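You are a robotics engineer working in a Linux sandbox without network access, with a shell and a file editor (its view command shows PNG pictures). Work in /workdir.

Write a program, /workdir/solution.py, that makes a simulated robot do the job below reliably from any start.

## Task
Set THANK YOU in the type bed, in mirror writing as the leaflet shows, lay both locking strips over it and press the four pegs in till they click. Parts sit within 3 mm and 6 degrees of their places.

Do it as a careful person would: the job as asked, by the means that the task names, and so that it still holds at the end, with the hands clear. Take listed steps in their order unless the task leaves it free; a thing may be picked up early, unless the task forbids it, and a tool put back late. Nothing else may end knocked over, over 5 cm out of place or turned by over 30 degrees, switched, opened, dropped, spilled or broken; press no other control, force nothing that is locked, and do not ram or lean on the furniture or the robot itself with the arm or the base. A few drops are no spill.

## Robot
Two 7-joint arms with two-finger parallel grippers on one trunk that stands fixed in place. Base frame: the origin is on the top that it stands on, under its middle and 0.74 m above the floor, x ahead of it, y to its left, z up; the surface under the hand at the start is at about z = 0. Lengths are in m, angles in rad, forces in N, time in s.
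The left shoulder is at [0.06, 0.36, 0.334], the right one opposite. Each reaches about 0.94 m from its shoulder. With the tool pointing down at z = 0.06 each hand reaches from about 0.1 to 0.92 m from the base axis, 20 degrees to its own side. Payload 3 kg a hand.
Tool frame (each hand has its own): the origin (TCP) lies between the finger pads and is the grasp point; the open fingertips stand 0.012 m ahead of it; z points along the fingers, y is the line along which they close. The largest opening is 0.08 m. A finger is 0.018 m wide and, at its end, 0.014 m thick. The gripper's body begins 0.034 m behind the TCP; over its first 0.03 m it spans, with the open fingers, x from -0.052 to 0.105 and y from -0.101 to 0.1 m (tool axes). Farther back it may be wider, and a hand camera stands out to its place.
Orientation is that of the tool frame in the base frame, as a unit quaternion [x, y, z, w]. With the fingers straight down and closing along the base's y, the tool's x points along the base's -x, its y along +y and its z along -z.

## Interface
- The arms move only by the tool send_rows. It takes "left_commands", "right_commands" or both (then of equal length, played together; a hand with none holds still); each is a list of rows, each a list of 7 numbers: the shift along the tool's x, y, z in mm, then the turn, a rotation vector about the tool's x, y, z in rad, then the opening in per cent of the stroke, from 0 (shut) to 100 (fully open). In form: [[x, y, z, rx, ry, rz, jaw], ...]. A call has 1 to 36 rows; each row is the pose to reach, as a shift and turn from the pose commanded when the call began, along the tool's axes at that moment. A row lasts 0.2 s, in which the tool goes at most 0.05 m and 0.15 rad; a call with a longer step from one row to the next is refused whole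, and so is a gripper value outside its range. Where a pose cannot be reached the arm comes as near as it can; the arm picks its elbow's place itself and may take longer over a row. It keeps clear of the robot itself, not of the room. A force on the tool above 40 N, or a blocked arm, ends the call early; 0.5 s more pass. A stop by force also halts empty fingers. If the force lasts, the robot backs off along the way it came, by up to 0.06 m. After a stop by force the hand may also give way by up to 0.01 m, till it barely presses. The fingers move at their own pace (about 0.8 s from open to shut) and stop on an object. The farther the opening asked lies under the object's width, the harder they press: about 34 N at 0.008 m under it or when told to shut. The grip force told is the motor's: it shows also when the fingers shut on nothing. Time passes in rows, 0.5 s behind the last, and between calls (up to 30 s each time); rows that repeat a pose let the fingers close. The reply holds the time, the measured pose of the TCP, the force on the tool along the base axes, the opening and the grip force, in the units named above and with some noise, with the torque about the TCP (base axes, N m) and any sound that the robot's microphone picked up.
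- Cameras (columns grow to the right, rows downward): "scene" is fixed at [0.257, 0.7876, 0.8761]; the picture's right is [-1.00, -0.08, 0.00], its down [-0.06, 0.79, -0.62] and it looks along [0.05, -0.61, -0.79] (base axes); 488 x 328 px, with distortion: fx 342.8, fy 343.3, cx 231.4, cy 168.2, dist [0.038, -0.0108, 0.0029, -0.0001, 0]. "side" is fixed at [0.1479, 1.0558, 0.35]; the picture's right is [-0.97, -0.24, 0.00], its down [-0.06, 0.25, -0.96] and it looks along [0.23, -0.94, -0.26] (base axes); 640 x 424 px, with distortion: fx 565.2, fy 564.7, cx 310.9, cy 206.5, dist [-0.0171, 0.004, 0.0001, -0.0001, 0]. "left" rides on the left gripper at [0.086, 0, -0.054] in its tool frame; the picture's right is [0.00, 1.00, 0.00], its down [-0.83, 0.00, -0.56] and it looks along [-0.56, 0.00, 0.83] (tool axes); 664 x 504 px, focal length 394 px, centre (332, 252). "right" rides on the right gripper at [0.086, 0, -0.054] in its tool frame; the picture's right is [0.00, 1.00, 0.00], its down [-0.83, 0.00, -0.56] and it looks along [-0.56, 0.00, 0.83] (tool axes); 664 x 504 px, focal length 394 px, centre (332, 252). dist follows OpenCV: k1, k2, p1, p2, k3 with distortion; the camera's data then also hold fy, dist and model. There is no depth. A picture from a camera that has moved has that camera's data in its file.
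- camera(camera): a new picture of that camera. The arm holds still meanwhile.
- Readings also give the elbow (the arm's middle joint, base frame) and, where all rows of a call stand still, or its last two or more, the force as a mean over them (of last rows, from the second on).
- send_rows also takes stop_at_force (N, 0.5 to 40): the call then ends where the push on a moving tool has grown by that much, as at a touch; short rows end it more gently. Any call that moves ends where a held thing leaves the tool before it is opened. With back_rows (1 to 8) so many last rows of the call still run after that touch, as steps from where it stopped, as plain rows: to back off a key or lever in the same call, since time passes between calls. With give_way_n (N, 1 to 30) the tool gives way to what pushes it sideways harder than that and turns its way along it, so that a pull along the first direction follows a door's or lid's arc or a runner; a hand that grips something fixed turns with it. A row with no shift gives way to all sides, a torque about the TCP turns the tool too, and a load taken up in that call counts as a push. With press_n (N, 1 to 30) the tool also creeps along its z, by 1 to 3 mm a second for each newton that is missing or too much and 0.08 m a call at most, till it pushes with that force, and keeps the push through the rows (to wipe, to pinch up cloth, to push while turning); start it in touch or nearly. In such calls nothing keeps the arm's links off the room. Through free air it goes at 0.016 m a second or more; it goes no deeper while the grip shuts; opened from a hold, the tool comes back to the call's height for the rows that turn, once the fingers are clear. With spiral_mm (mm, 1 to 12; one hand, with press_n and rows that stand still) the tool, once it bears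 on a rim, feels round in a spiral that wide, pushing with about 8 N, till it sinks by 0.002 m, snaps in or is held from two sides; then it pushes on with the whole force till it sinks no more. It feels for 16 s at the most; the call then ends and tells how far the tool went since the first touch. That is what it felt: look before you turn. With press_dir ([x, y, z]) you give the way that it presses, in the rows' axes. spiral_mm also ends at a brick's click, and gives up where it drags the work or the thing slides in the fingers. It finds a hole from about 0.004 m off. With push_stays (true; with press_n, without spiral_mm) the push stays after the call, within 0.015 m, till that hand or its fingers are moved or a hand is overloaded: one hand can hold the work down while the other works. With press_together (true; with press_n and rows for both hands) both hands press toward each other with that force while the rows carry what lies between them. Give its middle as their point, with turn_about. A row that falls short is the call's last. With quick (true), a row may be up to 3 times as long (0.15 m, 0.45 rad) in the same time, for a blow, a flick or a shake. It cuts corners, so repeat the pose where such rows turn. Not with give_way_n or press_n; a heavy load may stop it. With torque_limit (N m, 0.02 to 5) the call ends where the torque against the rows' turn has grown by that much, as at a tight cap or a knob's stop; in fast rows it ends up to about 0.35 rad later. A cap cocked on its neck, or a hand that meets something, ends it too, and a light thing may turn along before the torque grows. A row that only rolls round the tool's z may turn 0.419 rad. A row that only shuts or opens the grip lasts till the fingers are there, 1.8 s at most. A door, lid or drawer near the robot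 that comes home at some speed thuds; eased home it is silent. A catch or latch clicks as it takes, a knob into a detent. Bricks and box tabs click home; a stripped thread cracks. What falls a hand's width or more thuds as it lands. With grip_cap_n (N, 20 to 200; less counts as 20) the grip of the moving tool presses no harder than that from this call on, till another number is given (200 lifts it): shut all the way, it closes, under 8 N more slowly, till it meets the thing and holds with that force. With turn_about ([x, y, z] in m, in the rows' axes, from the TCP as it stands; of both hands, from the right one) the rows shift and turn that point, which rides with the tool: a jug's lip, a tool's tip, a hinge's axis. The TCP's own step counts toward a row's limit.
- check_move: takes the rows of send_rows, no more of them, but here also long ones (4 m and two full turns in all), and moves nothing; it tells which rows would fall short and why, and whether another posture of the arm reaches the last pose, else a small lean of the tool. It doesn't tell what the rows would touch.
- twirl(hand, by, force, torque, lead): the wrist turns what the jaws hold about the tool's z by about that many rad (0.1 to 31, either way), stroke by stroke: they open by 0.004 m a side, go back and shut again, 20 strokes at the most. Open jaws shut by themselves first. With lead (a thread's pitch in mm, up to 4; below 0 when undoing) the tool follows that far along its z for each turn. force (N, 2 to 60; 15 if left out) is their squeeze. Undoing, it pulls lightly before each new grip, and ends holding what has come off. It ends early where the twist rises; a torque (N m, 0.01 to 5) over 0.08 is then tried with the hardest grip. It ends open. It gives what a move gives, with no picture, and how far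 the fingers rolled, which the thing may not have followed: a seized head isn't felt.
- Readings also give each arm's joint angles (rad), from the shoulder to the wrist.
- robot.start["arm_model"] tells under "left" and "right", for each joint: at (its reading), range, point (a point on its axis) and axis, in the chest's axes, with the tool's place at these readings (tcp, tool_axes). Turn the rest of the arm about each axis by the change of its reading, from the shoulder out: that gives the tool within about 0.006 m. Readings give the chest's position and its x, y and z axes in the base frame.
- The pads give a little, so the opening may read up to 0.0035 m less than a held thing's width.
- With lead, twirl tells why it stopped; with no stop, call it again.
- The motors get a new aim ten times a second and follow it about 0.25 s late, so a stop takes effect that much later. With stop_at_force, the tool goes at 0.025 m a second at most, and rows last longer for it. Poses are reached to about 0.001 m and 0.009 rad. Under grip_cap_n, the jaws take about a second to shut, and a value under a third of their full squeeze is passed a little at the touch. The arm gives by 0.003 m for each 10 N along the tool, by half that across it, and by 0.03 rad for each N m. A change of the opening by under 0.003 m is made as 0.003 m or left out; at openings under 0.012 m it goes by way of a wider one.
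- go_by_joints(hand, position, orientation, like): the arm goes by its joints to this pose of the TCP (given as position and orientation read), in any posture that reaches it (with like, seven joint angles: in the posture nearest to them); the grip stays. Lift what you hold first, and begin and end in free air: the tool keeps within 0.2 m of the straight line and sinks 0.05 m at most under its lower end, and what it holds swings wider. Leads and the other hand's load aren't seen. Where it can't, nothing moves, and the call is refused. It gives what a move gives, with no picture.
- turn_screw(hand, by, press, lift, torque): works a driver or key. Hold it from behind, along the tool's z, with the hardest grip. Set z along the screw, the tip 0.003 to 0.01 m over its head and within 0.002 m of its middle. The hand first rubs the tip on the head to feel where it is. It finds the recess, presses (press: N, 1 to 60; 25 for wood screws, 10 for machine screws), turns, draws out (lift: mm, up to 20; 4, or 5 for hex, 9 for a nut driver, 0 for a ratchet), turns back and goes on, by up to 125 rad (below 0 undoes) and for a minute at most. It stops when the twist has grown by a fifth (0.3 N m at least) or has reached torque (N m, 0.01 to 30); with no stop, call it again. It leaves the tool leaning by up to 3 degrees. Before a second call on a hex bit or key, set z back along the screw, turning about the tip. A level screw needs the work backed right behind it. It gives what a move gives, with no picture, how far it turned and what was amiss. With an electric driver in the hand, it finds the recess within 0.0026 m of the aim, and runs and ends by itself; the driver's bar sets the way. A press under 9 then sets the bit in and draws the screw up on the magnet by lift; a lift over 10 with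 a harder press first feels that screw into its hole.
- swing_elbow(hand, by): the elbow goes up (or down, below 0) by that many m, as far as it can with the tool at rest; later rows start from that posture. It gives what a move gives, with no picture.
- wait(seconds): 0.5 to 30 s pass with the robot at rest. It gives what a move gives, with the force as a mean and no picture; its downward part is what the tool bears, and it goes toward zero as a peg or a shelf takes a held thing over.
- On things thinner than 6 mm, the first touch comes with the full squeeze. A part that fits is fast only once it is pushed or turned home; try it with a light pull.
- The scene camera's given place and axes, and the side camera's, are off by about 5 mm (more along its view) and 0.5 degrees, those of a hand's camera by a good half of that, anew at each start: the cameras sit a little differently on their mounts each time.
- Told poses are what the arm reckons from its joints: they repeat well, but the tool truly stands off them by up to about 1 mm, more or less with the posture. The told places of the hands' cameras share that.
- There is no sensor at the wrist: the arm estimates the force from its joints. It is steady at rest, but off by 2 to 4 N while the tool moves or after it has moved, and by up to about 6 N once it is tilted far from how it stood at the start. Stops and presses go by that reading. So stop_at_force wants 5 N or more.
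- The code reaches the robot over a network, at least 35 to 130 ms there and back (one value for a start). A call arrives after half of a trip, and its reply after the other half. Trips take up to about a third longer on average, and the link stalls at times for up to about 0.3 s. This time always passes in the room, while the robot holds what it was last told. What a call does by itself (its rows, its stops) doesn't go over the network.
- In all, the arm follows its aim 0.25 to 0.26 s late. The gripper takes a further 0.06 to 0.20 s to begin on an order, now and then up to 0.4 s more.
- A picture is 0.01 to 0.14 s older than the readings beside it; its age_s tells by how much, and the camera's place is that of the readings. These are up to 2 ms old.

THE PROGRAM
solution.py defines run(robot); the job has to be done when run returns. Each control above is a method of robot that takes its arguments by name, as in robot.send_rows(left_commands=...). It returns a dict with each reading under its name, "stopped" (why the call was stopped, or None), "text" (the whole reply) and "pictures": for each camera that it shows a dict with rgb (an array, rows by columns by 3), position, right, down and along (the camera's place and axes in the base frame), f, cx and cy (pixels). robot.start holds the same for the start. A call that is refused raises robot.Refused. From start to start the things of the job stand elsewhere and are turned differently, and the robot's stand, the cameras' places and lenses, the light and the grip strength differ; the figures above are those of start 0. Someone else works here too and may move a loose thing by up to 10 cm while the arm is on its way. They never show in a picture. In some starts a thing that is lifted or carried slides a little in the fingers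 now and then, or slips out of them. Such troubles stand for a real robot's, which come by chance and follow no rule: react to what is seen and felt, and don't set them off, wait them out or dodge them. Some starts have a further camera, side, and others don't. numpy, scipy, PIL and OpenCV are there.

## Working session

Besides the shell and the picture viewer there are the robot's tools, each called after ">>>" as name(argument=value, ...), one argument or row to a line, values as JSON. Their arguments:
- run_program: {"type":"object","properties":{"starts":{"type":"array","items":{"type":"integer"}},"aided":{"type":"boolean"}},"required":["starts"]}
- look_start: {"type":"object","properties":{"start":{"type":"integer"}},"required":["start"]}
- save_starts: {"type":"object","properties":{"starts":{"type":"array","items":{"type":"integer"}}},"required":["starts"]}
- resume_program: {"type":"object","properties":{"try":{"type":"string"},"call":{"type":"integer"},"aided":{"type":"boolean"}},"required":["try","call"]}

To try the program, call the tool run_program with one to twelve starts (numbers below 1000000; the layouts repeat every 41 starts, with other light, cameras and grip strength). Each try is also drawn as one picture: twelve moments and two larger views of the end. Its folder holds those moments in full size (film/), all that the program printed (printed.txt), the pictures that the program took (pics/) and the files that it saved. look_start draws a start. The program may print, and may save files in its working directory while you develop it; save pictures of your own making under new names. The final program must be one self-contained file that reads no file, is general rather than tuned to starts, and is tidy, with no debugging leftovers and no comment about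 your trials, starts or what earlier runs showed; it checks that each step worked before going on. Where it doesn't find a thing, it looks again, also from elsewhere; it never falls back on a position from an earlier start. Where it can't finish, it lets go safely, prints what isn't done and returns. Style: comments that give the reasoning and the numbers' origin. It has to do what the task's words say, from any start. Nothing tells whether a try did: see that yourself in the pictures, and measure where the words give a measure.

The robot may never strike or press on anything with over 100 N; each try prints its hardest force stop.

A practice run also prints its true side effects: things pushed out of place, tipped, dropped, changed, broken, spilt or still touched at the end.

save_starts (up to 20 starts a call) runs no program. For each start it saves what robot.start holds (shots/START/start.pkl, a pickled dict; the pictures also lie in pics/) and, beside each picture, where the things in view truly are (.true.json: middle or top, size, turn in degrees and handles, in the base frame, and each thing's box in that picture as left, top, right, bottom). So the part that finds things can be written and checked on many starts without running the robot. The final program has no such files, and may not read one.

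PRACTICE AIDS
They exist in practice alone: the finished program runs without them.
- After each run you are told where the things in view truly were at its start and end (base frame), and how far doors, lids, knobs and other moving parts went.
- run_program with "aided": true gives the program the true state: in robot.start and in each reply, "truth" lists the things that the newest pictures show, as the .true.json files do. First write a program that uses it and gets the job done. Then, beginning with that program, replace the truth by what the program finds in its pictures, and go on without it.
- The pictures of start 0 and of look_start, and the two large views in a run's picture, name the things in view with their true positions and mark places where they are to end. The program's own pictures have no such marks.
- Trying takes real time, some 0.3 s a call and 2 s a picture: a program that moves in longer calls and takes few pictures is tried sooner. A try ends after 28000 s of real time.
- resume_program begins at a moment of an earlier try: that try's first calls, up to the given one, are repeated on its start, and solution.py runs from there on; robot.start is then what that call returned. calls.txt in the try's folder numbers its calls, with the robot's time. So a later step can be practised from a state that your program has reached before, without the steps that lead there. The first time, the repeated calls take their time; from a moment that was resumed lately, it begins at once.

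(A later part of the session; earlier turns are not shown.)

```bash
cd /workdir; sed -n 1,400p src/p3_vision.py
```

```text
# ---------------------------------------------------------------- what the things look like

def hues(rgb):
    """Log ratios red/green and green/blue: they hardly change with light and shade.
    The added 12 keeps the grain of dark pixels down."""
    logs = np.log(rgb + 12)
    return logs[..., 0] - logs[..., 1], logs[..., 1] - logs[..., 2]


# How much of each colour a pair of hues has. Wood lies between (0.1, 0.15) and (0.5, 0.6),
# letters near (1.1, 0.15), pink (0.55, -0.1), green (-0.9, 0.1), brass (0.4, 1.2), grey (0, 0).
COLOURS = {"red": (1, -0.75), "pink": (1, -1.4), "green": (-1, 0), "brass": (0, 1),
           "wood": (0.7, 0.7), "grey": (-0.7, -0.7)}


def colour(rgb, name):
    if name == "dark":
        return -np.log(rgb.mean(-1) + 12)
    (first, second), weights = hues(rgb), COLOURS[name]
    return weights[0] * first + weights[1] * second


def coloured(rgb, name):
    """The pixels that have a part's colour."""
    amount = colour(rgb, name)
    if name == "brass":   # warm light takes the wood close to brass, so compare with the wood
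        mask = amount > np.median(amount[amount > min(0.15, amount.mean())]) + 0.25
    elif name == "pink":
        mask = (amount > 0.25) & (hues(rgb)[1] < 0.08)
    else:
        mask = amount > {"red": 0.27, "green": 0.35}[name]
    return cv2.morphologyEx(mask.astype(np.uint8), cv2.MORPH_CLOSE, np.ones((3, 3))) > 0


# A shape is a union of convex pieces (arrays of corners) that stands out by one colour.
Shape = namedtuple("Shape", "colour pieces")


def corners_of(box):
    return apply(box.pose, list(itertools.product(*np.outer(box.half + box.pad, (-1, 1)))))


def arc(angles, middle, height):
    return [(np.cos(a), middle + height * np.sin(a)) for a in np.radians(angles)]


# Middle lines of the mirrored letters, in half widths and half heights. E and L are spares.
LETTER_HALF, STROKE_RADIUS = np.array([6.7 * MM, 8.7 * MM]), 1.55 * MM
STROKES = {
    "T": [[(-1, 1), (1, 1)], [(0, 1), (0, -1)]],
    "H": [[(-1, -1), (-1, 1)], [(1, -1), (1, 1)], [(-1, 0), (1, 0)]],
    "A": [[(-1, -1), (0, 1), (1, -1)], [(-0.7, -0.42), (0.7, -0.42)]],
    "N": [[(-1, 1), (-1, -1), (1, 1), (1, -1)]],
    "K": [[(1, -1), (1, 1)], [(1, -0.15), (-0.9, 1)], [(0.3, 0.2), (-1, -1)]],
    "Y": [[(-1, 1), (0, 0), (1, 1)], [(0, 0), (0, -1)]],
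    "O": [arc(range(0, 361, 30), 0, 1)],
    "U": [[(-1, 1), *arc(range(180, 361, 30), -0.3, 0.7), (1, 1)]],
    "E": [[(-0.85, 1), (1, 1), (1, -1), (-0.85, -1)], [(1, 0), (-0.47, 0)]],
    "L": [[(0.9, 1), (0.9, -1), (-0.8, -1)]],
}
HALF_TURN_ALIKE = ("H", "N", "O", "long", "short")


def letter_shape(letter):
    return Shape("red", [np.vstack([disc(STROKE_RADIUS, (BODY[2], BLOCK_TOP), *LETTER_HALF * end, 12)
                                    for end in ends])
                         for line in STROKES[letter] for ends in zip(line, line[1:])])


def strip_shape(row):
    """Two rails, a bar between each two windows, and two end plates with round corners.
    Only the top face: the walls lie in the shade."""
    heights, end, corner = [STRIP_THICK], STRIP_LENGTH[row] / 2, 4 * MM
    middles, rail = [x for x, _ in pocket_places(row)], (STRIP_WIDTH - WINDOW[1]) / 2
    pieces = [slab((PITCH - WINDOW[0], STRIP_WIDTH - MM), heights, x + PITCH / 2)
              for x in middles[:-1]]
    for sign in (-1, 1):
        pieces.append(slab((2 * middles[-1] + PITCH, rail), heights, 0,
                           sign * (STRIP_WIDTH - rail) / 2))
        pieces.append(np.vstack(
            [slab((0, STRIP_WIDTH), heights, sign * (middles[-1] + WINDOW[0] / 2))]
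            + [disc(corner, heights, sign * (end - corner), y * (STRIP_WIDTH / 2 - corner), 12)
               for y in (-1, 1)]))
    return Shape("green" if row == "long" else "pink", pieces)


BEVEL = 1.5 * MM
SHAPES = {name: letter_shape(name) for name in STROKES} | {row: strip_shape(row) for row in ROW_Y}
HEAD_FACE = disc(HEAD_RADIUS - BEVEL, [PEG_HALF])
HEAD_CAP = np.vstack([HEAD_FACE, disc(HEAD_RADIUS, [PEG_HALF - BEVEL])])
SHAPES["peg"] = Shape("brass", [
    np.vstack([HEAD_CAP, disc(HEAD_RADIUS, [0])]),
    np.vstack([disc(SHANK_RADIUS, (MM, BEVEL - PEG_HALF)), disc(SHANK_RADIUS - BEVEL, [-PEG_HALF])])])
# A peg mirrors the strips, so over the bed any change of colour counts as an edge. Seen from the
# head's end its outline fits two slants; the rims of the head's bevel tell them apart.
PEG_RIMS = [Shape("any", [HEAD_FACE]), Shape("any", [HEAD_CAP])]
PEG_HEAD = [Shape("any", SHAPES["peg"].pieces[:1]), *PEG_RIMS]
WHOLE_PEG = [Shape("any", SHAPES["peg"].pieces), *PEG_RIMS]
BLOCK_WOOD = Shape("wood", [   # the foot has a 2 mm chamfer that leads it into its pocket
    np.vstack([slab(FOOT, (2 * MM, FOOT[2])), slab(np.array(FOOT) - 4 * MM, [0])]),
    np.vstack([slab(BODY, (MM, BODY[2] - BEVEL)), slab(np.array(BODY) - 2 * BEVEL, [BODY[2]])])])
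BED_SHAPES = [Shape("dark", [slab(POCKET_SIZE, [BED_TOP], *place[:2, 3])
                             for place in LETTER_PLACE.values()]),
              Shape("brass", [disc(SOCKET_RADII[1], (BED_TOP, SOCKET_TOP), *place[:2, 3])
                              for place in PEG_PLACES])]
LEAFLET_SHAPE = Shape("grey", [apply(turn("x", -LEAFLET_LEAN),
                                     slab((LEAFLET_WIDTH, 0), (0.002, 0.3)))])


# ---------------------------------------------------------------- pictures

class View:
    """A picture from a hand's camera."""

    def __init__(self, picture, arm):
        self.rgb = cv2.GaussianBlur(picture["rgb"].astype(np.float32), (0, 0), 0.7)
        self.arm, self.tool, self.fingers = arm, arm.pose, arm.fingers()
        self.links = np.vstack([arm.spheres()[:7], arm.other.spheres()])   # what may be in the way
        self.focal = picture["f"]
        self.centre = np.array([picture["cx"], picture["cy"]]) - 0.5   # as an array index
        self.told = shift(*picture["position"])
        axes = np.array([picture["right"], picture["down"], picture["along"]]).T
        self.told[:3, :3] = Rotation.from_matrix(axes).as_matrix()

    @property
    def pose(self):
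        return self.told @ self.arm.mount

    def pixels(self, local):
        """Where points given in the camera's frame appear."""
        return self.focal * local[..., :2] / np.maximum(local[..., 2:], 1e-3) + self.centre

    def project(self, points):
        return self.pixels(apply(inverse(self.pose), points))

    def ground(self, pixels, height):
        """The points at this height that these pixels show; far off, above the horizon."""
        pose, offsets = self.pose, (np.atleast_2d(pixels) - self.centre) / self.focal
        rays = np.c_[offsets, np.ones(len(offsets))] @ pose[:3, :3].T
        return pose[:3, 3] + rays * (height - pose[2, 3]) / np.minimum(rays[:, 2:], -0.05)

    def distance(self, point):
        return np.linalg.norm(point - self.pose[:3, 3])

    def sample(self, image, pixels):
        return cv2.remap(image, pixels.astype(np.float32), None, cv2.INTER_LINEAR,
                         borderMode=cv2.BORDER_REPLICATE)

    def paint(self, pieces, grow):
        """A mask of the picture's rim and of convex pieces given in the base frame."""
        mask = np.zeros(self.rgb.shape[:2], np.uint8)
        for piece in pieces:
            hull = cv2.convexHull(np.clip(self.project(piece), -1e4, 1e4).astype(np.float32))
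            cv2.fillConvexPoly(mask, np.round(hull * 16).astype(np.int32), 1, shift=4)
        mask[[0, -1]] = mask[:, [0, -1]] = 1
        return cv2.dilate(mask, np.ones((2 * grow + 1,) * 2, np.uint8)) > 0

    @cached_property
    def hidden(self):
        return self.paint(self.fingers, grow=5)

    def clear(self, pixels, hidden=None):
        """Which of these pixels are in the picture and not covered by the fingers, or the given mask."""
        hidden = self.hidden if hidden is None else hidden
        index = np.clip(np.round(pixels), 0, np.array(hidden.shape[::-1]) - 1).astype(int)
        return ~hidden[index[..., 1], index[..., 0]]

    def shows(self, spots, table):
        """On which of these spots of the table a part would be in plain view."""
        eye = self.pose[:3, 3]
        corners = spots[:, None] + slab((0.04, 0.04), (0, BLOCK_TOP))
        distances = np.linalg.norm(eye - spots, axis=1)
        return (self.clear(self.project(corners)).all(1) & (distances < min(0.5, 1.5 * eye[2]))
                & Obstacles(table.tall_solids(), self.links).let_see(eye, spots + [0, 0, 0.01]))

    def near(self, mask, point, radius):
        """The pixels of the mask that seem to lie within this distance of the point."""
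        pixels, reach = np.argwhere(mask)[:, ::-1], radius * self.focal / self.distance(point)
        return pixels[np.linalg.norm(pixels - self.project(point), axis=1) < reach]

    def blobs(self, mask, height, areas):
        """Patches of the mask whose area, if they lie at this height, is in the given range:
        their pixels and the points that those show."""
        count, labels, stats, middles = cv2.connectedComponentsWithStats(
            (mask & ~self.hidden).astype(np.uint8))
        for label in np.flatnonzero(stats[1:, cv2.CC_STAT_AREA] >= 8) + 1:
            distance = self.distance(self.ground(middles[label], height)[0])
            # A pixel near the picture's rim takes in a smaller angle.
            pixel_area = self.focal / np.linalg.norm([*middles[label] - self.centre, self.focal]) ** 3
            if areas[0] < stats[label, cv2.CC_STAT_AREA] * pixel_area * distance ** 2 < areas[1]:
                left, top, width, rows = stats[label, :4]
                pixels = np.argwhere(labels[top:top + rows, left:left + width] == label)
                pixels = pixels[:, ::-1] + [left, top]
                yield pixels, self.ground(pixels, height)


# ---------------------------------------------------------------- fitting outlines

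def outline(view, pieces, pose):
    """Points of a shape that lie on its outline in the picture, and the outward directions
    there. The pose is the shape's in the camera's frame."""
    points, normals, owners, sides = [], [], [], []
    for number, piece in enumerate(pieces):
        local = apply(pose, piece)
        if local[:, 2].min() < 0.02:
            continue
        pixels = view.pixels(local)
        ring = cv2.convexHull(pixels.astype(np.float32), returnPoints=False)[:, 0]
        following = np.roll(ring, -1)
        runs = pixels[following] - pixels[ring]
        lengths = np.linalg.norm(runs, axis=1) + 1e-9
        outward = runs[:, ::-1] * [1, -1] / lengths[:, None]
        ends = np.cumsum(lengths)
        marks = np.arange(0.5, ends[-1], np.clip(ends[-1] / 40, 2, 7))
        side = np.searchsorted(ends, marks)
        share = 1 - (ends[side] - marks) / lengths[side]
        points.append(piece[ring[side]] + share[:, None] * (piece[following] - piece[ring])[side])
        normals.append(outward[side])
        owners.append(np.full(len(side), number))
        sides.append((number, outward, (outward * pixels[ring]).sum(1)))
    if not points:
        return np.zeros((0, 3)), np.zeros((0, 2))
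    points, normals, owners = np.vstack(points), np.vstack(normals), np.concatenate(owners)
    beside = view.pixels(apply(pose, points)) + 1.5 * normals
    keep = np.ones(len(points), bool)
    for number, outward, levels in sides:
        keep &= (owners == number) | ((beside @ outward.T - levels).max(1) > 0)
    return points[keep], normals[keep]


def find_edges(view, shape, pose, reach, hidden):
    """Look across the outline, up to `reach` pixels each way, for where the colour ends.
    Returns the points, their directions, the edges' pixels and whether each was found."""
    points, normals = outline(view, shape.pieces, pose)
    pixels = view.pixels(apply(pose, points))
    visible = view.clear(pixels, hidden)
    points, normals, pixels = points[visible], normals[visible], pixels[visible]
    if not len(points):
        return points, normals, pixels, np.zeros(0, bool)
    steps = np.arange(-reach - 3, reach + 3.1, 0.5)
    profiles = view.sample(view.rgb, pixels[:, None] + steps[:, None] * normals[:, None])
    if shape.colour == "any":
        drops = np.linalg.norm(gaussian_filter1d(np.log(profiles + 12), 1.6, axis=1, order=1), axis=2)
    else:
        amounts = colour(profiles, shape.colour)
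        if shape.colour in ("green", "pink"):   # a strip's walls differ from its top by shade alone
            amounts *= profiles.mean(2) / 130
        drops = -2 * gaussian_filter1d(amounts, 1.6, axis=1, order=1)
    peaks = (drops >= np.roll(drops, 1, 1)) & (drops >= np.roll(drops, -1, 1))
    best = (drops * peaks * (abs(steps) <= reach) * np.exp(-0.5 * (steps / reach) ** 2)).argmax(1)
    each = np.arange(len(points))
    found = (drops[each, best] > 0.025) & (abs(steps[best]) <= reach)
    # Log colours put a blurred edge too far to the dark side; plain values place it fairly.
    slopes = gaussian_filter1d(profiles, 1.6, axis=1, order=1)
    strength = (slopes * slopes[each, best][:, None]).sum(2)
    best = (strength * (abs(steps - steps[best, None]) <= 1)).argmax(1).clip(1, len(steps) - 2)
    before, at, after = (strength[each, best + k] for k in (-1, 0, 1))
    fraction = (0.5 * (before - after) / np.minimum(before - 2 * at + after, -1e-9)).clip(-1, 1)
    return points, normals, pixels + (steps[best] + 0.5 * fraction)[:, None] * normals, found


# agreement: the share of the visible outline that lies on an edge; seen: its length in points.
Fit = namedtuple("Fit", "pose agreement seen")


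def adjust(views, shapes, placing, spread, reach, covering=None):
    """Least squares for the numbers that placing(numbers, view) turns into the thing's pose in
    the camera's frame. They start at 0 and are expected within `spread`. The search narrows
    from `reach` (m) down to 2 pixels. The pieces that cover the thing are the fingers, unless
    others are given. Returns the numbers, the agreement and the points seen."""
    spread = np.asarray(spread, float)
    free, numbers = np.flatnonzero(spread), np.zeros(len(spread))
    hidden = [view.hidden if covering is None else view.paint(covering, 4) for view in views]
    for share in (1, 0.6, 0.3, 0.15, 0):
        edges = []
        for view, mask in zip(views, hidden):
            pose = placing(numbers, view)
            per_metre = view.focal / np.linalg.norm(pose[:3, 3])
            width = max(2.0, round(share * reach * per_metre))
            parts = zip(*(find_edges(view, shape, pose, width, mask) for shape in shapes))
            edges.append((view, *map(np.concatenate, parts), width, per_metre))
        found = np.concatenate([edge[4] for edge in edges])
        widths, scales = (np.concatenate([np.full(len(edge[4]), edge[k]) for edge in edges])
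                          for k in (5, 6))
        if found.sum() < 8:
            return numbers, 0.0, len(found)

        def misses(numbers):
            return np.concatenate([
                ((view.pixels(apply(placing(numbers, view), points)) - pixels) * normals).sum(1)
                for view, points, normals, pixels, *_ in edges])

        miss = misses(numbers)
        slopes = np.array([(misses(numbers + 1e-5 * np.eye(len(spread))[k]) - miss) / 1e-5
                           for k in free]).T
        step = np.zeros(len(free))
        for _ in range(5):
            # Neighbouring points err alike, so each counts as if it were off by 1.5 pixels.
            weights = found / (1 + ((miss + slopes @ step) / (0.3 * widths)) ** 2) / 1.5 ** 2
            step = -np.linalg.solve(slopes.T * weights @ slopes + np.diag(spread[free] ** -2.0),
                                    slopes.T * weights @ miss + numbers[free] / spread[free] ** 2)
        numbers[free] += step
    close = abs(misses(numbers)) < np.maximum(1.0, 0.35 * MM * scales)
    return numbers, (found & close).mean(), len(found)


ON_TABLE = (0.01, 0.01, 0, 0, 0, 0.3)


def fit(views, shapes, pose, spread=ON_TABLE, reach=3 * MM, axes=None, covering=None):
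    """Refine a pose. Its shifts and turns count along the given axes, or the base's."""
    frame = np.eye(4) if axes is None else axes.copy()
    frame[:3, 3] = pose[:3, 3]
    rest = inverse(frame) @ pose
    cameras = {view: inverse(view.pose) @ frame for view in views}
    twist, agreement, seen = adjust(
        views, shapes, lambda twist, view: cameras[view] @ from_twist(twist) @ rest,
        spread, reach, covering)
    return Fit(frame @ from_twist(twist) @ rest, agreement, seen)


def best_fit(fits):
    return max(fits, key=lambda fit: fit.agreement, default=Fit(None, 0.0, 0))


def fit_bed_near(view, bed):
    """The rows of pockets have many false fits, so several starts are tried."""
    starts = ((0, 0), (-0.01, 0), (0.01, 0), (0, -0.01), (0, 0.01))
    return best_fit(fit([view], BED_SHAPES, bed @ shift(x, y), reach=8 * MM) for x, y in starts)


def fit_mount(arm, views, bed):
    """The camera's mount (off by some 3 mm and 0.3 degrees) and the bed's pose, together."""
    def placing(numbers, view):
        return (inverse(view.told @ arm.mount @ from_twist(numbers[:6]))
                @ bed @ from_twist(numbers[6:]))

    def misses(numbers):
        return np.concatenate([numbers / spread] + [
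            (view.pixels(apply(placing(numbers, view), sockets)) - seen).ravel() / 2
            for view, seen in sightings])

    # First so that the bed lies where each picture alone has it, then edge by edge.
    spread = np.array([4 * MM] * 3 + [0.008] * 3 + [0.01, 0.01, 0.3 * MM, 0.001, 0.001, 0.05])
    sockets = np.array([place[:3, 3] for place in PEG_PLACES])
    sightings = [(view, view.project(apply(fit_bed_near(view, bed).pose, sockets)))
                 for view in views]
    rough = least_squares(misses, np.zeros(12), x_scale=spread, loss="soft_l1").x
    fine, agreement, seen = adjust(views, BED_SHAPES, lambda more, view: placing(rough + more, view),
                                   spread, 3 * MM)
    arm.mount = arm.mount @ from_twist((rough + fine)[:6])
    return Fit(bed @ from_twist((rough + fine)[6:]), agreement, seen)


# ---------------------------------------------------------------- finding things

def rectangle(points):
    """Pose (x along the long side) and size of the smallest rectangle round these points."""
    (x, y), size, angle = cv2.minAreaRect((points[:, :2] / MM).astype(np.float32))
    return flat(x * MM, y * MM, (angle + 90 * (size[1] > size[0])) * DEG), np.sort(size)[::-1] * MM


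def find_bed(view):
    """A grey patch of the bed's size that has its pockets and sockets."""
    grey = (colour(view.rgb, "wood") < 0.1) & (colour(view.rgb, "green") < 0.35)
    grey &= view.rgb.mean(2) < 190
    grey = cv2.morphologyEx(grey.astype(np.uint8), cv2.MORPH_OPEN, np.ones((3, 3))) > 0
    fits = []
    for _, points in view.blobs(grey, BED_TOP, (0.008, 0.045)):
        pose, size = rectangle(points)
        if (abs(size - BED_SIZE) < 0.045).all():
            fits += [fit_bed_near(view, pose @ turn("z", half)) for half in (0, np.pi)]
    return best_fit(fit for fit in fits if fit.seen > 200)


def find_leaflet(views, bed):
    """The leaflet stands beyond the bed and faces it: search for pale paper on wood."""
    along = np.linspace(-0.195, 0.195, 14)
    rim = [(x, 0, 0.009, x, -0.012, 0) for x in along]
    rim += [(s * 0.203, 0, z, s * 0.225, 0, z) for s in (-1, 1) for z in (0.02, 0.04, 0.06)]
    lean = turn("x", -LEAFLET_LEAN)
    pairs = np.stack([apply(lean, np.array(rim)[:, :3]), np.array(rim)[:, 3:]], axis=1)
    pairs[len(along):, 1] = apply(lean, pairs[len(along):, 1])
    poses = np.array([bed @ flat(x, y, yaw * DEG) for x in np.arange(-0.25, 0.251, 0.01)
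                      for y in np.arange(0.14, 0.4, 0.006) for yaw in range(-12, 13, 2)])
    points = np.einsum("nij,pj->npi", poses[:, :3, :3], pairs.reshape(-1, 3)) + poses[:, None, :3, 3]
    scores = np.zeros(len(poses))
    for view in views:
        pixels = view.project(points)
        wood = view.sample(colour(view.rgb, "wood").clip(0.1, 0.3), pixels).reshape(len(poses), -1, 2)
        visible = view.clear(pixels).reshape(len(poses), -1, 2).all(2)
        scores += ((wood[..., 1] - wood[..., 0]) * visible).sum(1)
    return fit(views, [LEAFLET_SHAPE], poses[scores.argmax()], reach=8 * MM)


def find_rack(views):
    """Four dark holes in wood, 40 mm apart, in a row."""
    for view in views:
```

```bash
cd /workdir; sed -n 400,700p src/p3_vision.py
```

```text
    for view in views:
        light = view.rgb.mean(2)
        around = cv2.medianBlur(view.rgb.astype(np.uint8), 31).astype(np.float32)
        dark = (light < 0.5 * around.mean(2)) & (colour(around, "wood") > 0.15)
        holes = np.array([points.mean(0)[:2] for _, points
                          in view.blobs(dark, RACK_SIZE[2], (20 * MM ** 2, 110 * MM ** 2))])
        for a, b in itertools.combinations(holes, 2):
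            if (abs(np.linalg.norm(b - a) - 120 * MM) < 4 * MM
                    and cdist([a + (b - a) / 3, b + (a - b) / 3], holes).min(1).max() < 3 * MM):
                return flat(*(a + b) / 2, np.arctan2(*(b - a)[::-1]))
    return None


PATCH = np.stack(np.meshgrid(*[np.arange(-16, 16.1, 0.8) * MM] * 2), axis=-1)


def unit_rows(rows):
    rows = rows - rows.mean(-1, keepdims=True)
    return rows / (np.linalg.norm(rows, axis=-1, keepdims=True) + 1e-9)


@cache
def letter_templates():
    """Each letter at every 6 degrees on PATCH, centred on its ink: letters, the blocks' poses
    on the patch, and the pictures as unit rows."""
    letters, poses, rows, grid = [], [], [], PATCH.reshape(-1, 2)
    for letter, lines in STROKES.items():
        ink = np.vstack([np.linspace(a, b, 24) for line in lines for a, b in zip(line, line[1:])])
        ink = ink * LETTER_HALF
        middle = grid[cdist(grid, ink).min(1) < STROKE_RADIUS].mean(0)
        for yaw in np.arange(0, 360, 6) * DEG:
            pose = turn("z", yaw) @ shift(*-middle)
            inked = ink @ pose[:2, :2].T + pose[:2, 3]
            letters.append(letter)
            poses.append(pose)
            rows.append((0.5 + (STROKE_RADIUS - cdist(grid, inked).min(1)) / (2 * MM)).clip(0, 1))
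    return letters, poses, unit_rows(np.array(rows))


Sighting = namedtuple("Sighting", "name pose agreement distance")


def sight_blocks(view):
    red = colour(view.rgb, "red")
    letters, poses, templates = letter_templates()
    height = BLOCK_TOP - MM
    for _, points in view.blobs(coloured(view.rgb, "red"), height, (35 * MM ** 2, 330 * MM ** 2)):
        middle = points.mean(0)
        if np.linalg.norm(points - middle, axis=1).max() > 19 * MM:
            continue
        patch = view.project(middle + np.dstack([PATCH, 0 * PATCH[..., 0]]))
        likeness = templates @ unit_rows(view.sample(red.clip(0.05, 0.7), patch).ravel())
        ranked = np.argsort(-likeness)
        rivals = [next(k for k in ranked if letters[k] == letter)
                  for letter in list(dict.fromkeys(letters[k] for k in ranked[:40]))[:2]]
        fits = [(letters[k], fit([view], [SHAPES[letters[k]]], shift(*middle[:2]) @ poses[k],
                                 reach=1.5 * MM), likeness[k])
                for k in rivals if likeness[k] > max(0.55, likeness.max() - 0.08)]
        if fits:
            letter, found, _ = max(fits, key=lambda each: each[1].agreement + each[2])
            yield letter, found


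def sight_strips(view):
    for row in ROW_Y:
        mask = coloured(view.rgb, SHAPES[row].colour)
        for _, points in view.blobs(mask, STRIP_THICK, (0.0012, 0.008)):
            pose, size = rectangle(points)
            missing = STRIP_LENGTH[row] - size[0]
            if -0.018 < missing < 0.45 * STRIP_LENGTH[row] and abs(size[1] - STRIP_WIDTH) < 0.018:
                # One end may be hidden or out of the picture.
                yield row, best_fit(fit([view], [SHAPES[row]], pose @ shift(x), reach=4 * MM)
                                    for x in (0, -missing / 2, missing / 2))


def sight_pegs(view):
    """A peg lies on its head's rim with its axis level, or stands on either end."""
    rests = [flat(0, 0, yaw * DEG, HEAD_RADIUS) @ turn("y", np.pi / 2) for yaw in range(0, 360, 15)]
    rests += [shift(z=PEG_HALF) @ turn("x", over) for over in (0, np.pi)]
    # The peg's outline has its middle 3.5 mm inside the head.
    middles = [apply(rest, (0, 0, 3.5 * MM)) for rest in rests]
    for pixels, _ in view.blobs(coloured(view.rgb, "brass"), HEAD_RADIUS, (90 * MM ** 2, 520 * MM ** 2)):
        poses = [shift(*view.ground(pixels.mean(0), middle[2])[0] - middle) @ rest
                 for rest, middle in zip(rests, middles)]

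        def overlap(pose):
            hulls = [cv2.convexHull(view.project(apply(pose, piece)).astype(np.float32))
                     for piece in SHAPES["peg"].pieces]
            corner = pixels.min(0) - 20
            drawn = np.zeros((np.ptp(pixels, axis=0) + 41)[::-1], np.uint8)
            for hull in hulls:
                cv2.fillConvexPoly(drawn, np.round(hull - corner).astype(np.int32), 1)
            shared = drawn[tuple((pixels - corner).T[::-1])].sum()
            return shared / (drawn.sum() + len(pixels) - shared)

        yield "peg", best_fit(fit([view], [SHAPES["peg"]], pose, reach=2.5 * MM)
                              for pose in sorted(poses, key=overlap)[-2:])


def in_plain_view(view, name, pose):
    """A part that is cut off may pass for another. Half of a strip is enough, though."""
    points = apply(pose, np.vstack(SHAPES[name].pieces))
    return view.clear(view.project(points)).mean() > (0.45 if name in ROW_Y else 0.97)


def sight_parts(view, table):
    """The loose parts that a picture shows resting on the table. Prints on the leaflet and the
    wall are told by the line of sight, and so is what is in the bed."""
    tall, sightings = Obstacles(table.tall_solids()), []
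    # True fits agree along some three quarters of the outline or more, less for shiny pegs.
    for finder, least in ((sight_blocks, 0.75), (sight_strips, 0.7), (sight_pegs, 0.6)):
        for name, found in finder(view):
            place = found.pose[:3, 3] + [0, 0, BLOCK_TOP * (name in STROKES)]
            raised = [place[2] + 0.012] + [LETTER_TOP - 0.01] * (name == "peg")
            over_bed = [apply(inverse(table.bed), view.ground(view.project(place), height)[0])
                        for height in raised]
            if (found.agreement > least and view.distance(place) < 0.52
                    and tall.let_see(view.pose[:3, 3], place) and in_plain_view(view, name, found.pose)
                    and all((abs(point[:2]) > np.array(BED_SIZE) / 2).any() for point in over_bed)):
                sightings.append(Sighting(name, found.pose, found.agreement, view.distance(place)))
    return sightings


# ---------------------------------------------------------------- finding a fallen part

def stray_colour(view, name, table):
    """Two masks: the part's colour where no known thing accounts for it, and what can't be
    judged because a known thing of a like colour is in the way."""
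    like = {"peg": ["peg"], "long": []}.get(name, [*STROKES, "short"])
    pieces = [apply(part.pose, piece) for part in table.parts if part.name in like
              for piece in SHAPES[part.name].pieces]
    if name in STROKES:   # the pink strip's shaded walls are as red as a letter
        pieces += [corners_of(part.solids(pad=MM)[0]) for part in table.parts if part.name == "short"]
    if name == "peg":
        pieces += [apply(table.bed, piece) for piece in BED_SHAPES[1].pieces]
    pieces.append(corners_of(leaflet_solids(table.leaflet)[0]))
    in_front = [piece for piece in pieces if apply(inverse(view.pose), piece)[:, 2].min() > 0.01]
    masked = view.hidden | view.paint(in_front, grow=5)
    return coloured(view.rgb, SHAPES[name].colour) & ~masked, masked


def stray_spots(view, name, table):
    """Pixels at the middles of patches that could be this part, the largest patch first."""
    tall, least = Obstacles(table.tall_solids()), {"peg": 70, "long": 900, "short": 600}.get(name, 8)
    most = 400 if name in STROKES else 8000
    patches = view.blobs(stray_colour(view, name, table)[0], 0.02, (least * MM ** 2, most * MM ** 2))
    return [pixels.mean(0) for pixels, points in sorted(patches, key=lambda each: -len(each[0]))
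            if view.distance(points.mean(0)) < 0.6 and tall.let_see(view.pose[:3, 3], points.mean(0))]


def apply_all(poses, points):
    return points @ poses[:, :3, :3].transpose(0, 2, 1) + poses[:, None, :3, 3]


def eyes_in(poses, view):
    """The camera's place in each of these frames."""
    return (view.pose[:3, 3] - poses[:, None, :3, 3]) @ poses[:, :3, :3]


@cache
def block_edges():
    """Points on a block's edges, the edges' directions, and the normals of the two faces that
    meet there. The faces between the foot and the body count as hidden."""
    rows, axes = [], np.eye(3)
    for box, inner in ((solid(np.eye(4), FOOT), 1), (solid(np.eye(4), BODY, FOOT[2]), -1)):
        for k, first, second, along in itertools.product(range(3), (-1, 1), (-1, 1), (-0.6, 0, 0.6)):
            normals = np.array([first * axes[k - 1], second * axes[k - 2]])
            point = apply(box.pose, (normals.sum(0) + along * axes[k]) * (box.half - BEVEL / 4))
            rows.append([point, axes[k], *normals * (normals[:, 2:] != inner)])
    return np.array(rows).transpose(1, 0, 2)


def edge_misfit(view, middle):
    """A function that tells, for poses of a block, how far its edges are from edges of the
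    picture that run the same way, in m."""
    points, directions, *normals = block_edges()
    light, scale = np.log(view.rgb.mean(2) + 12), view.distance(middle) / view.focal
    dx, dy = (cv2.Sobel(light, cv2.CV_32F, k, 1 - k) for k in (1, 0))
    edges = cv2.Canny(*((1000 * slope).astype(np.int16) for slope in (dx, dy)), 120, 240, L2gradient=True)
    ways, angles = 8, np.arctan2(dx, -dy)
    maps = np.array([cv2.distanceTransform(
        ((edges == 0) | (abs(wrap(2 * (angles - k * np.pi / ways))) > 0.7)).astype(np.uint8),
        cv2.DIST_L2, 3) for k in range(ways)])

    def misfit(poses):
        pixels, ahead = (view.project(apply_all(poses, points + step * directions)) for step in (0, MM))
        run, sight = ahead - pixels, eyes_in(poses, view) - points
        way = np.round(np.arctan2(run[..., 1], run[..., 0]) * ways / np.pi).astype(int) % ways
        shown = np.any([(sight * normal).sum(2) > 0 for normal in normals], axis=0) & view.clear(pixels)
        x, y = np.round(pixels).astype(int).clip(0, np.array(light.shape[::-1]) - 1).transpose(2, 0, 1)
        gaps = np.minimum(maps[way, y, x] * scale, 5 * MM)
        return ((gaps * shown).sum(1) + 5 * MM) / (shown.sum(1) + 1)

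    return misfit


def search_pose(views, name, spot, table):
    """The pose of a part that may lie any way up and on anything, from pictures taken all round
    it. The first picture has it at the pixel `spot`."""
    random, shape = np.random.default_rng(0), SHAPES[name]
    sizes = np.array([np.linalg.norm(np.ptp(piece, axis=0)) for piece in shape.pieces])
    chosen = random.choice(len(sizes), 80, p=sizes / sizes.sum())
    cloud = np.array([random.dirichlet((1, 1)) @ random.choice(shape.pieces[k], 2) for k in chosen])
    span = np.linalg.norm(cloud - cloud.mean(0), axis=1).max()
    masks = [stray_colour(view, name, table) for view in views]

    # Its height is where the other pictures have most of the colour.
    middle = max((views[0].ground(spot, height)[0] for height in np.arange(0, 0.08, 0.003)),
                 key=lambda point: sum(len(view.near(mask, point, 0.8 * span))
                                       for view, (mask, _) in zip(views, masks)))

    def colour_misfit(view, mask, masked):
        """A function that tells how far the shape is from the colour and the colour from the shape."""
        found, scale = view.near(mask, middle, 1.7 * span), view.distance(middle) / view.focal
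        samples = (random.choice(found, 20) if len(found) else np.zeros((1, 2))).astype(np.float32)
        to_colour = cv2.distanceTransform((~mask).astype(np.uint8), cv2.DIST_L2, 3) * ~masked
        weight = min(1.0, len(found) * scale ** 2 / (0.3 * span ** 2))

        def misfit(poses):
            pixels = view.project(apply_all(poses, cloud))
            shown = np.ones(pixels.shape[:2], bool)
            if name in STROKES:   # seen from behind, the body hides most of its letter
                eye = eyes_in(poses, view)
                share = (cloud[:, 2] - BODY[2]) / np.maximum(cloud[:, 2] - eye[..., 2], 1e-6)
                crossing = cloud[:, :2] + share[..., None] * (eye[..., :2] - cloud[:, :2])
                shown = (abs(crossing) > np.array(BODY[:2]) / 2 - BEVEL / 2).any(-1)
            outward = (np.minimum(view.sample(to_colour, pixels) * scale, span / 3) * shown).mean(1)
            pixels = np.where(shown[..., None], pixels, 1e4).astype(np.float32)
            squares = ((pixels ** 2).sum(2)[..., None] - 2 * pixels @ samples.T).min(1)
            inward = np.sqrt(abs(squares + (samples ** 2).sum(1))) * scale
            return outward + weight * np.minimum(inward, span / 3).mean(1)

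        return misfit

    body = Part(name, None).points()
    supports = Obstacles([TABLE_TOP] + [each for each in table.solids()
                                        if Obstacles([each]).distances(middle[None]) < span + 0.04])

    def rest_misfit(poses):
        """It neither sinks into the table nor floats, and a strip's visible face is its top."""
        points = apply_all(poses, body)
        afloat = supports.distances(points.reshape(-1, 3)).reshape(len(poses), -1).min(1)
        return (np.maximum(np.maximum(-points[..., 2].min(1), afloat) - 3 * MM, 0)
                + (name in ROW_Y) * (poses[:, 2, 2] < 0))

    terms = [rest_misfit] + [colour_misfit(view, *pair) for view, pair in zip(views, masks)]
    if name in STROKES:   # a toppled block may show no more than a sliver of its letter
        terms += [edge_misfit(view, middle) for view in views]

    def placed(turns, middles):
        poses = np.tile(np.eye(4), (len(middles), 1, 1))
        poses[:, :3, :3] = turns.as_matrix()
        poses[:, :3, 3] = middles - turns.apply(cloud.mean(0))
        return poses

    # 6000 attitudes are some 13 degrees apart. Ever fewer of the best get ever smaller jolts.
    poses = placed(Rotation.from_quat(random.normal(size=(6000, 4))), np.tile(middle, (6000, 1)))
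    costs = sum(term(poses) for term in terms)
    for jolt, keep in zip(np.geomspace(1, 0.06, 16), np.geomspace(300, 10, 16).astype(int)):
        tries = poses[np.argsort(costs)[:keep]].repeat(1800 // keep, axis=0)
        steps = jolt * random.normal(size=(len(tries), 6))
        steps[::1800 // keep] = 0
        tries = placed(Rotation.from_rotvec(0.2 * steps[:, :3]) * Rotation.from_matrix(tries[:, :3, :3]),
                       apply_all(tries, cloud.mean(0))[:, 0] + span / 4 * steps[:, 3:])
        costs = sum(term(tries) for term in terms).reshape(keep, -1)
        poses, costs = tries.reshape(keep, -1, 4, 4)[np.arange(keep), costs.argmin(1)], costs.min(1)
    quarters = range(4 if name in STROKES else 1)   # a block's four sides are much alike
    return best_fit(refit(views, name, pose @ turn("z", quarter * np.pi / 2))
                    for pose in poses[np.argsort(costs)[:4]] for quarter in quarters)


def refit(views, name, pose):
    """Fit a part's outline all ways. Pictures from different postures disagree by a millimetre,
    so each is judged alone."""
    shapes = [Shape("any", BLOCK_WOOD.pieces)] if name in STROKES else [SHAPES[name]]
    found, alone = fit(views, shapes, pose, (3 * MM,) * 3 + (0.15,) * 3, 2.5 * MM), []
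    for view in views:
        sight = apply(inverse(found.pose), view.pose[:3, 3])
        letter = [SHAPES[name]] * int(name in STROKES and sight[2] > 0.35 * np.linalg.norm(sight))
        alone.append(fit([view], shapes + letter, found.pose, (MM,) * 3 + (0.03,) * 3, 1.5 * MM))
    return found._replace(agreement=np.average([each.agreement for each in alone],
                                               weights=[each.seen + 1 for each in alone]))
```

```bash
cd /workdir; cat src/p4_plan.py
```

```text
# ---------------------------------------------------------------- choosing grasps

# hold: which end the pads take. "top" and "bottom" come along the part's axis, "upper" and
# "lower" from the side; those four leave the other end free for the other hand. "skew" takes
# the part any way round, only to get it out of a corner.
# tool: the tool's pose in the part's frame; square: the same without any slant.
# width: the part's, between the pads; opening: the jaws', on the way in and out.
Grasp = namedtuple("Grasp", "hold tool square width opening")

# The TCP's height on the part's axis, and the part's size there. The pads reach 12 mm ahead and
# 9 mm to the side, so each hold stays 1.5 to 4 mm from the next step in the part or the table.
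HEAD, SHANK = (2 * HEAD_RADIUS,) * 2, (2 * SHANK_RADIUS,) * 2
HOLDS = {
    "block": {"top": (30 * MM, BODY), "upper": (26 * MM, BODY),
              "bottom": (0, FOOT), "lower": (5 * MM, FOOT)},
    "peg": {"top": (14.5 * MM, HEAD), "upper": (10.5 * MM, HEAD),
            "bottom": (-14.5 * MM, SHANK), "lower": (-11 * MM, SHANK)},
    "strip": {"top": (14 * MM, (None, STRIP_WIDTH))},
}
HOLD_PITCH = {"top": 0, "upper": np.pi / 2, "bottom": np.pi, "lower": -np.pi / 2}
OPPOSITE = {"lower": "top", "bottom": "upper"}
# Pitches of the hand in degrees. At -35 its camera, at 60 its back comes down to the table.
PITCHES = (0, 15, -12, 30, -25, 42, -35, 49, 54, 60)


def slanted(hold, square, width, pitch=0, room=11 * MM):
    """The hand leans about the pads' middle, 5 mm ahead of the TCP. A slanted finger's corner
    reaches lower, so the hand stays back by as much."""
    ahead, pitch = 5 * MM, pitch * DEG
    back = (FINGER_TIP - ahead) * (np.cos(pitch) - 1) + 9 * MM * abs(np.sin(pitch))
    tool = square @ shift(z=ahead - back) @ turn("y", pitch) @ shift(z=-ahead)
    return Grasp(hold, tool, square, width, width + room)


@cache
def grasps(kind):
    """Square grasps, and slanted ones that keep the hand's body off something tall."""
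    yaws = {"block": range(0, 360, 90), "peg": range(0, 360, 10), "strip": (0, 180)}[kind]
    offsets = (0, -0.03, 0.03, -0.06, 0.06) if kind == "strip" else (0,)
    result = []
    for (hold, (height, size)), yaw, x in itertools.product(HOLDS[kind].items(), yaws, offsets):
        square = tool_pose((x, 0, height), yaw * DEG, HOLD_PITCH[hold])
        width = size[yaw % 180 == 0]
        if hold in ("upper", "lower"):
            square = square @ shift(z=-5 * MM)   # the fingertips end 2 mm above the table
        result += [slanted(hold, square, width, pitch)
                   for pitch in (PITCHES if hold in ("top", "upper") else [0])]
        if (kind, hold) == ("peg", "lower"):     # so shallow that the hand clears set letters
            result.append(slanted(hold, square @ shift(z=-3.6 * MM), width))
    return result


def skew_grasps(part, depths):
    """Grasps from any side, with the fingertips so many mm under the part's highest point.
    A strip may also be taken by a bar between two windows, with the hand along the strip."""
    if part.kind == "strip":
        for (x, _), yaw, pitch in itertools.product(pocket_places(part.name)[1:], (-90, 90), PITCHES):
            square = tool_pose((x - PITCH / 2, 0, 14 * MM), yaw * DEG)
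            yield slanted("skew", square, PITCH - WINDOW[0], pitch, 7 * MM)
    points = apply(part.pose, part.points(3 * MM))
    tips = {max(points[:, 2].max() - depth * MM, 2 * MM) for depth in depths}
    for yaw, tip in itertools.product(np.arange(0, 360, 15) * DEG, tips):
        frame = turn("z", yaw)
        x, y, _ = apply(inverse(frame), points[points[:, 2] > tip]).T
        # The pads go between the two places where they will first touch.
        touch = (x[y > y.max() - MM].mean() + x[y < y.min() + MM].mean()) / 2
        square = frame @ tool_pose((touch, (y.max() + y.min()) / 2, tip + FINGER_TIP))
        if np.ptp(y) < 0.06:
            yield from (slanted("skew", inverse(part.pose) @ square, np.ptp(y), pitch)
                        for pitch in PITCHES)


def slant(grasp):
    return np.arccos(np.clip(grasp.tool[:3, 2] @ grasp.square[:3, 2], -1, 1))


def hover(tool, height=0.052):
    """Back along the fingers, and up as far as it takes for them to clear all blocks."""
    return shift(z=height * (1 + tool[2, 2])) @ tool @ shift(z=-height)


def alike(part, place):
    """The poses that can't be told from this one."""
    turns = 36 if part.kind == "peg" else 2 if part.name in HALF_TURN_ALIKE else 1
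    return [place @ turn("z", 2 * np.pi * k / turns) for k in range(turns)]


class Planner:
    """Finds grasps and poses that the arms can reach without touching anything else."""

    def __init__(self, job, part, place):
        self.arms, self.table, self.part, self.place = job.arms, job.table, part, place
        self.others, self.points = Obstacles(self.table.solids(without=[part])), part.points()
        self.obstacles = Obstacles(self.table.solids(without=[part]) + [TABLE_TOP._replace(pad=-MM)])
        self.stand, self.room = Obstacles(self.table.stand), job.arms[0].travel_obstacles()
        self.known = {}

    def fits(self, arm, tool, opening, barely=False):
        """Whether the arm reaches this pose, and the hand has room there and on the way in.
        Barely: with less room, or with the elbow swung aside."""
        hand, room = hand_spheres(opening), 0.5 * MM if barely else 1.5 * MM
        return (all(self.obstacles.gap(moved_spheres(hover(tool, height), hand)) > room
                    for height in (0, 0.02, 0.052))
                and not arm.has_failed(tool)
                and arm.posture(self.room, hover(tool), tool, swung=barely) is not None)

    def cramped(self, tool):
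        """Close to the stand the robot's own guard may have the last word."""
        return self.stand.gap(moved_spheres(tool, HAND_SPHERES)) < 0.02

    def setting(self, arm, grasp):
        """The place, turned as suits, that this arm can bring the part to in this grasp."""
        # Across their other side, blocks leave no room for the fingers between them.
        if grasp.hold != "top" or slant(grasp) > 0.01 or grasp.width == BODY[0]:
            return None
        places = alike(self.part, self.place)
        if self.part.kind == "peg":   # the fingers best close across the row
            ease = [abs((place @ grasp.tool)[0, 1]) for place in places]
        else:
            ease = [0] * len(places)
        ranked = sorted(range(len(places)),
                        key=lambda k: ease[k] + 0.1 * arm.strain(arm.bed @ places[k] @ grasp.tool))
        return next((places[k] for k in ranked
                     if self.fits(arm, arm.bed @ places[k] @ grasp.tool, grasp.width + 7 * MM)), None)

    def leads_on(self, arm, grasp):
        """Whether this grasp leads to the place, or to a handover that helps."""
        if (self.part.kind, grasp.hold) == ("peg", "lower"):   # an upright peg can't be put down
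            arm, grasp = arm.other, grasps("peg")[0]
        key = arm, id(grasp)
            self.known[key] = grasp.hold in OPPOSITE or self.setting(arm, grasp) is not None

    def pickings(self, pose, choices, onward=False, most_lean=62 * DEG, spare=0.0, barely=False):
        """(arm, grasp) that can take a part at this pose, the easiest first."""
        pairs = [(arm, grasp) for grasp in choices for arm in self.arms
                 if lean(pose @ grasp.square) < min(most_lean, 48 * DEG)
                 and lean(pose @ grasp.tool) < most_lean]

        def cost(arm, grasp):
            """A strip held off its middle hangs askew; a skew grasp is surest narrow and deep."""
            tool = pose @ grasp.tool
            return (arm.strain(tool) + 5 * abs(grasp.square[0, 3]) * (self.part.kind == "strip")
                    + 30 * (grasp.width + tool[2, 3]) * (grasp.hold == "skew"))

        return ((arm, grasp) for arm, grasp in sorted(pairs, key=lambda pair: cost(*pair))
                if (not onward or self.leads_on(arm, grasp))
                and self.fits(arm, pose @ grasp.tool, grasp.opening + spare, barely))

    def picking(self):
        """The best (arm, grasp) for the part where it lies."""
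        pose, choices = self.part.pose, grasps(self.part.kind)
        square = [grasp for grasp in choices if slant(grasp) < 0.01]
        if not any(self.leads_on(arm, grasp) for grasp in square if grasp.hold == "top"
                   for arm in self.arms):
            raise Unreachable("no hand can get at the place")
        # The shallow grips are for a part that is sunk between others: a peg that has fallen
        # between the two strips stands out by 6 mm.
        deep = list(skew_grasps(self.part, (19, 14.5)))
        pair = (next(self.pickings(pose, square, onward=True), None)
                or next(self.pickings(pose, choices), None)
                or next(self.pickings(pose, deep), None)
                or next(self.pickings(pose, choices + deep, barely=True), None)
                or next(self.pickings(pose, skew_grasps(self.part, (11, 8, 6, 4.5)), barely=True), None))
        if pair is None:
            raise Unreachable(f"no hand can get at {self.part}")
        return pair

    def clearance(self, pose):
        """How far the part would be from all other things at this pose."""
        return self.others.distances(apply(pose, self.points)).min()

    def resting(self, arm):
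        """A free spot for the held part, from which it can be taken on to its place."""
        square = arm.grasp.square
        points = apply(tool_pose((0, 0, 0)) @ inverse(square), self.points)
        height = -points[:, 2].min()
        # Round the bed, on the robot's side of the leaflet: there is nothing but parts there.
        front = (inverse(self.table.bed) @ self.table.leaflet)[1, 3] - 0.05
        spots = [(self.table.bed @ shift(x, y))[:2, 3] for x in np.arange(-0.39, 0.4, 0.03)
                 for y in np.arange(front, -0.2, -0.03)]
        spots.sort(key=lambda spot: np.linalg.norm(spot - arm.pose[:2, 3]))
        choices = [grasp for grasp in grasps(self.part.kind) if slant(grasp) < 0.01]
        for clearance, onward in ((0.03, True), (0.015, True), (0.02, False)):
            for spot in spots:
                if self.others.gap(as_spheres([(*spot, 0.01)], 0.009 + clearance)) < 0:
                    continue
                for yaw in heading(self.table.bed) + np.arange(8) * np.pi / 4:
                    pose = tool_pose((*spot, height), yaw) @ inverse(square)
                    tool = pose @ inverse(arm.in_hand)
                    if (self.clearance(pose) > clearance
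                            and not self.cramped(tool) and self.fits(arm, tool, arm.width + 0.02)
                            and (not onward or any(
                                not self.cramped(pose @ grasp.tool)
                                for _, grasp in self.pickings(pose, choices, True, 0.1, 0.01)))):
                        return pose
        raise Setback(f"there is no free spot for {self.part}")

    def meeting(self, giver):
        """The giver's pose and the taker's grasp for a handover. The hands form a V, back to
        back, which leaves their cameras on the outside."""
        taker, hold = giver.other, OPPOSITE[giver.grasp.hold]
        facing = turn("y", np.pi / 2) @ turn("z", np.pi)
        grasp = min((each for each in grasps(self.part.kind) if each.hold == hold),
                    key=lambda each: apart(giver.in_hand @ each.tool, facing)[1] + slant(each))
        bed = Obstacles([solid(self.table.bed, (*BED_SIZE, 1.0))])
        places = [(x, y, z, yaw) for z in (0.11, 0.17, 0.24) for yaw in (0, -20, 20, -40)
                  for x in (0.42, 0.38, 0.34, 0.46, 0.3, 0.26) for y in (0, -0.07, 0.07, 0.14)]
        # A part that falls here should not fall into the bed.
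        places.sort(key=lambda place: bed.gap(as_spheres([place[:3]])) < 0.03)
        hand = hand_spheres(0.04)
        for *place, yaw in places:
            giving = tool_pose(place, (yaw - 90 * giver.outward) * DEG, -45 * DEG)
            taking = giving @ giver.in_hand @ grasp.tool
            # The giver backs off afterwards, the taker comes up from behind.
            back = shift(z=-0.07)
            moves = [(giver, giving, giving @ back), (taker, taking @ back, taking)]
            if all(not arm.has_failed(first) and not arm.has_failed(last)
                   and min(self.room.gap(moved_spheres(pose, hand)) for pose in (first, last)) > 15 * MM
                   and arm.posture(self.room, first, last) is not None for arm, first, last in moves):
                return giving, grasp
        raise Setback("there is no room for the hands to meet")
```

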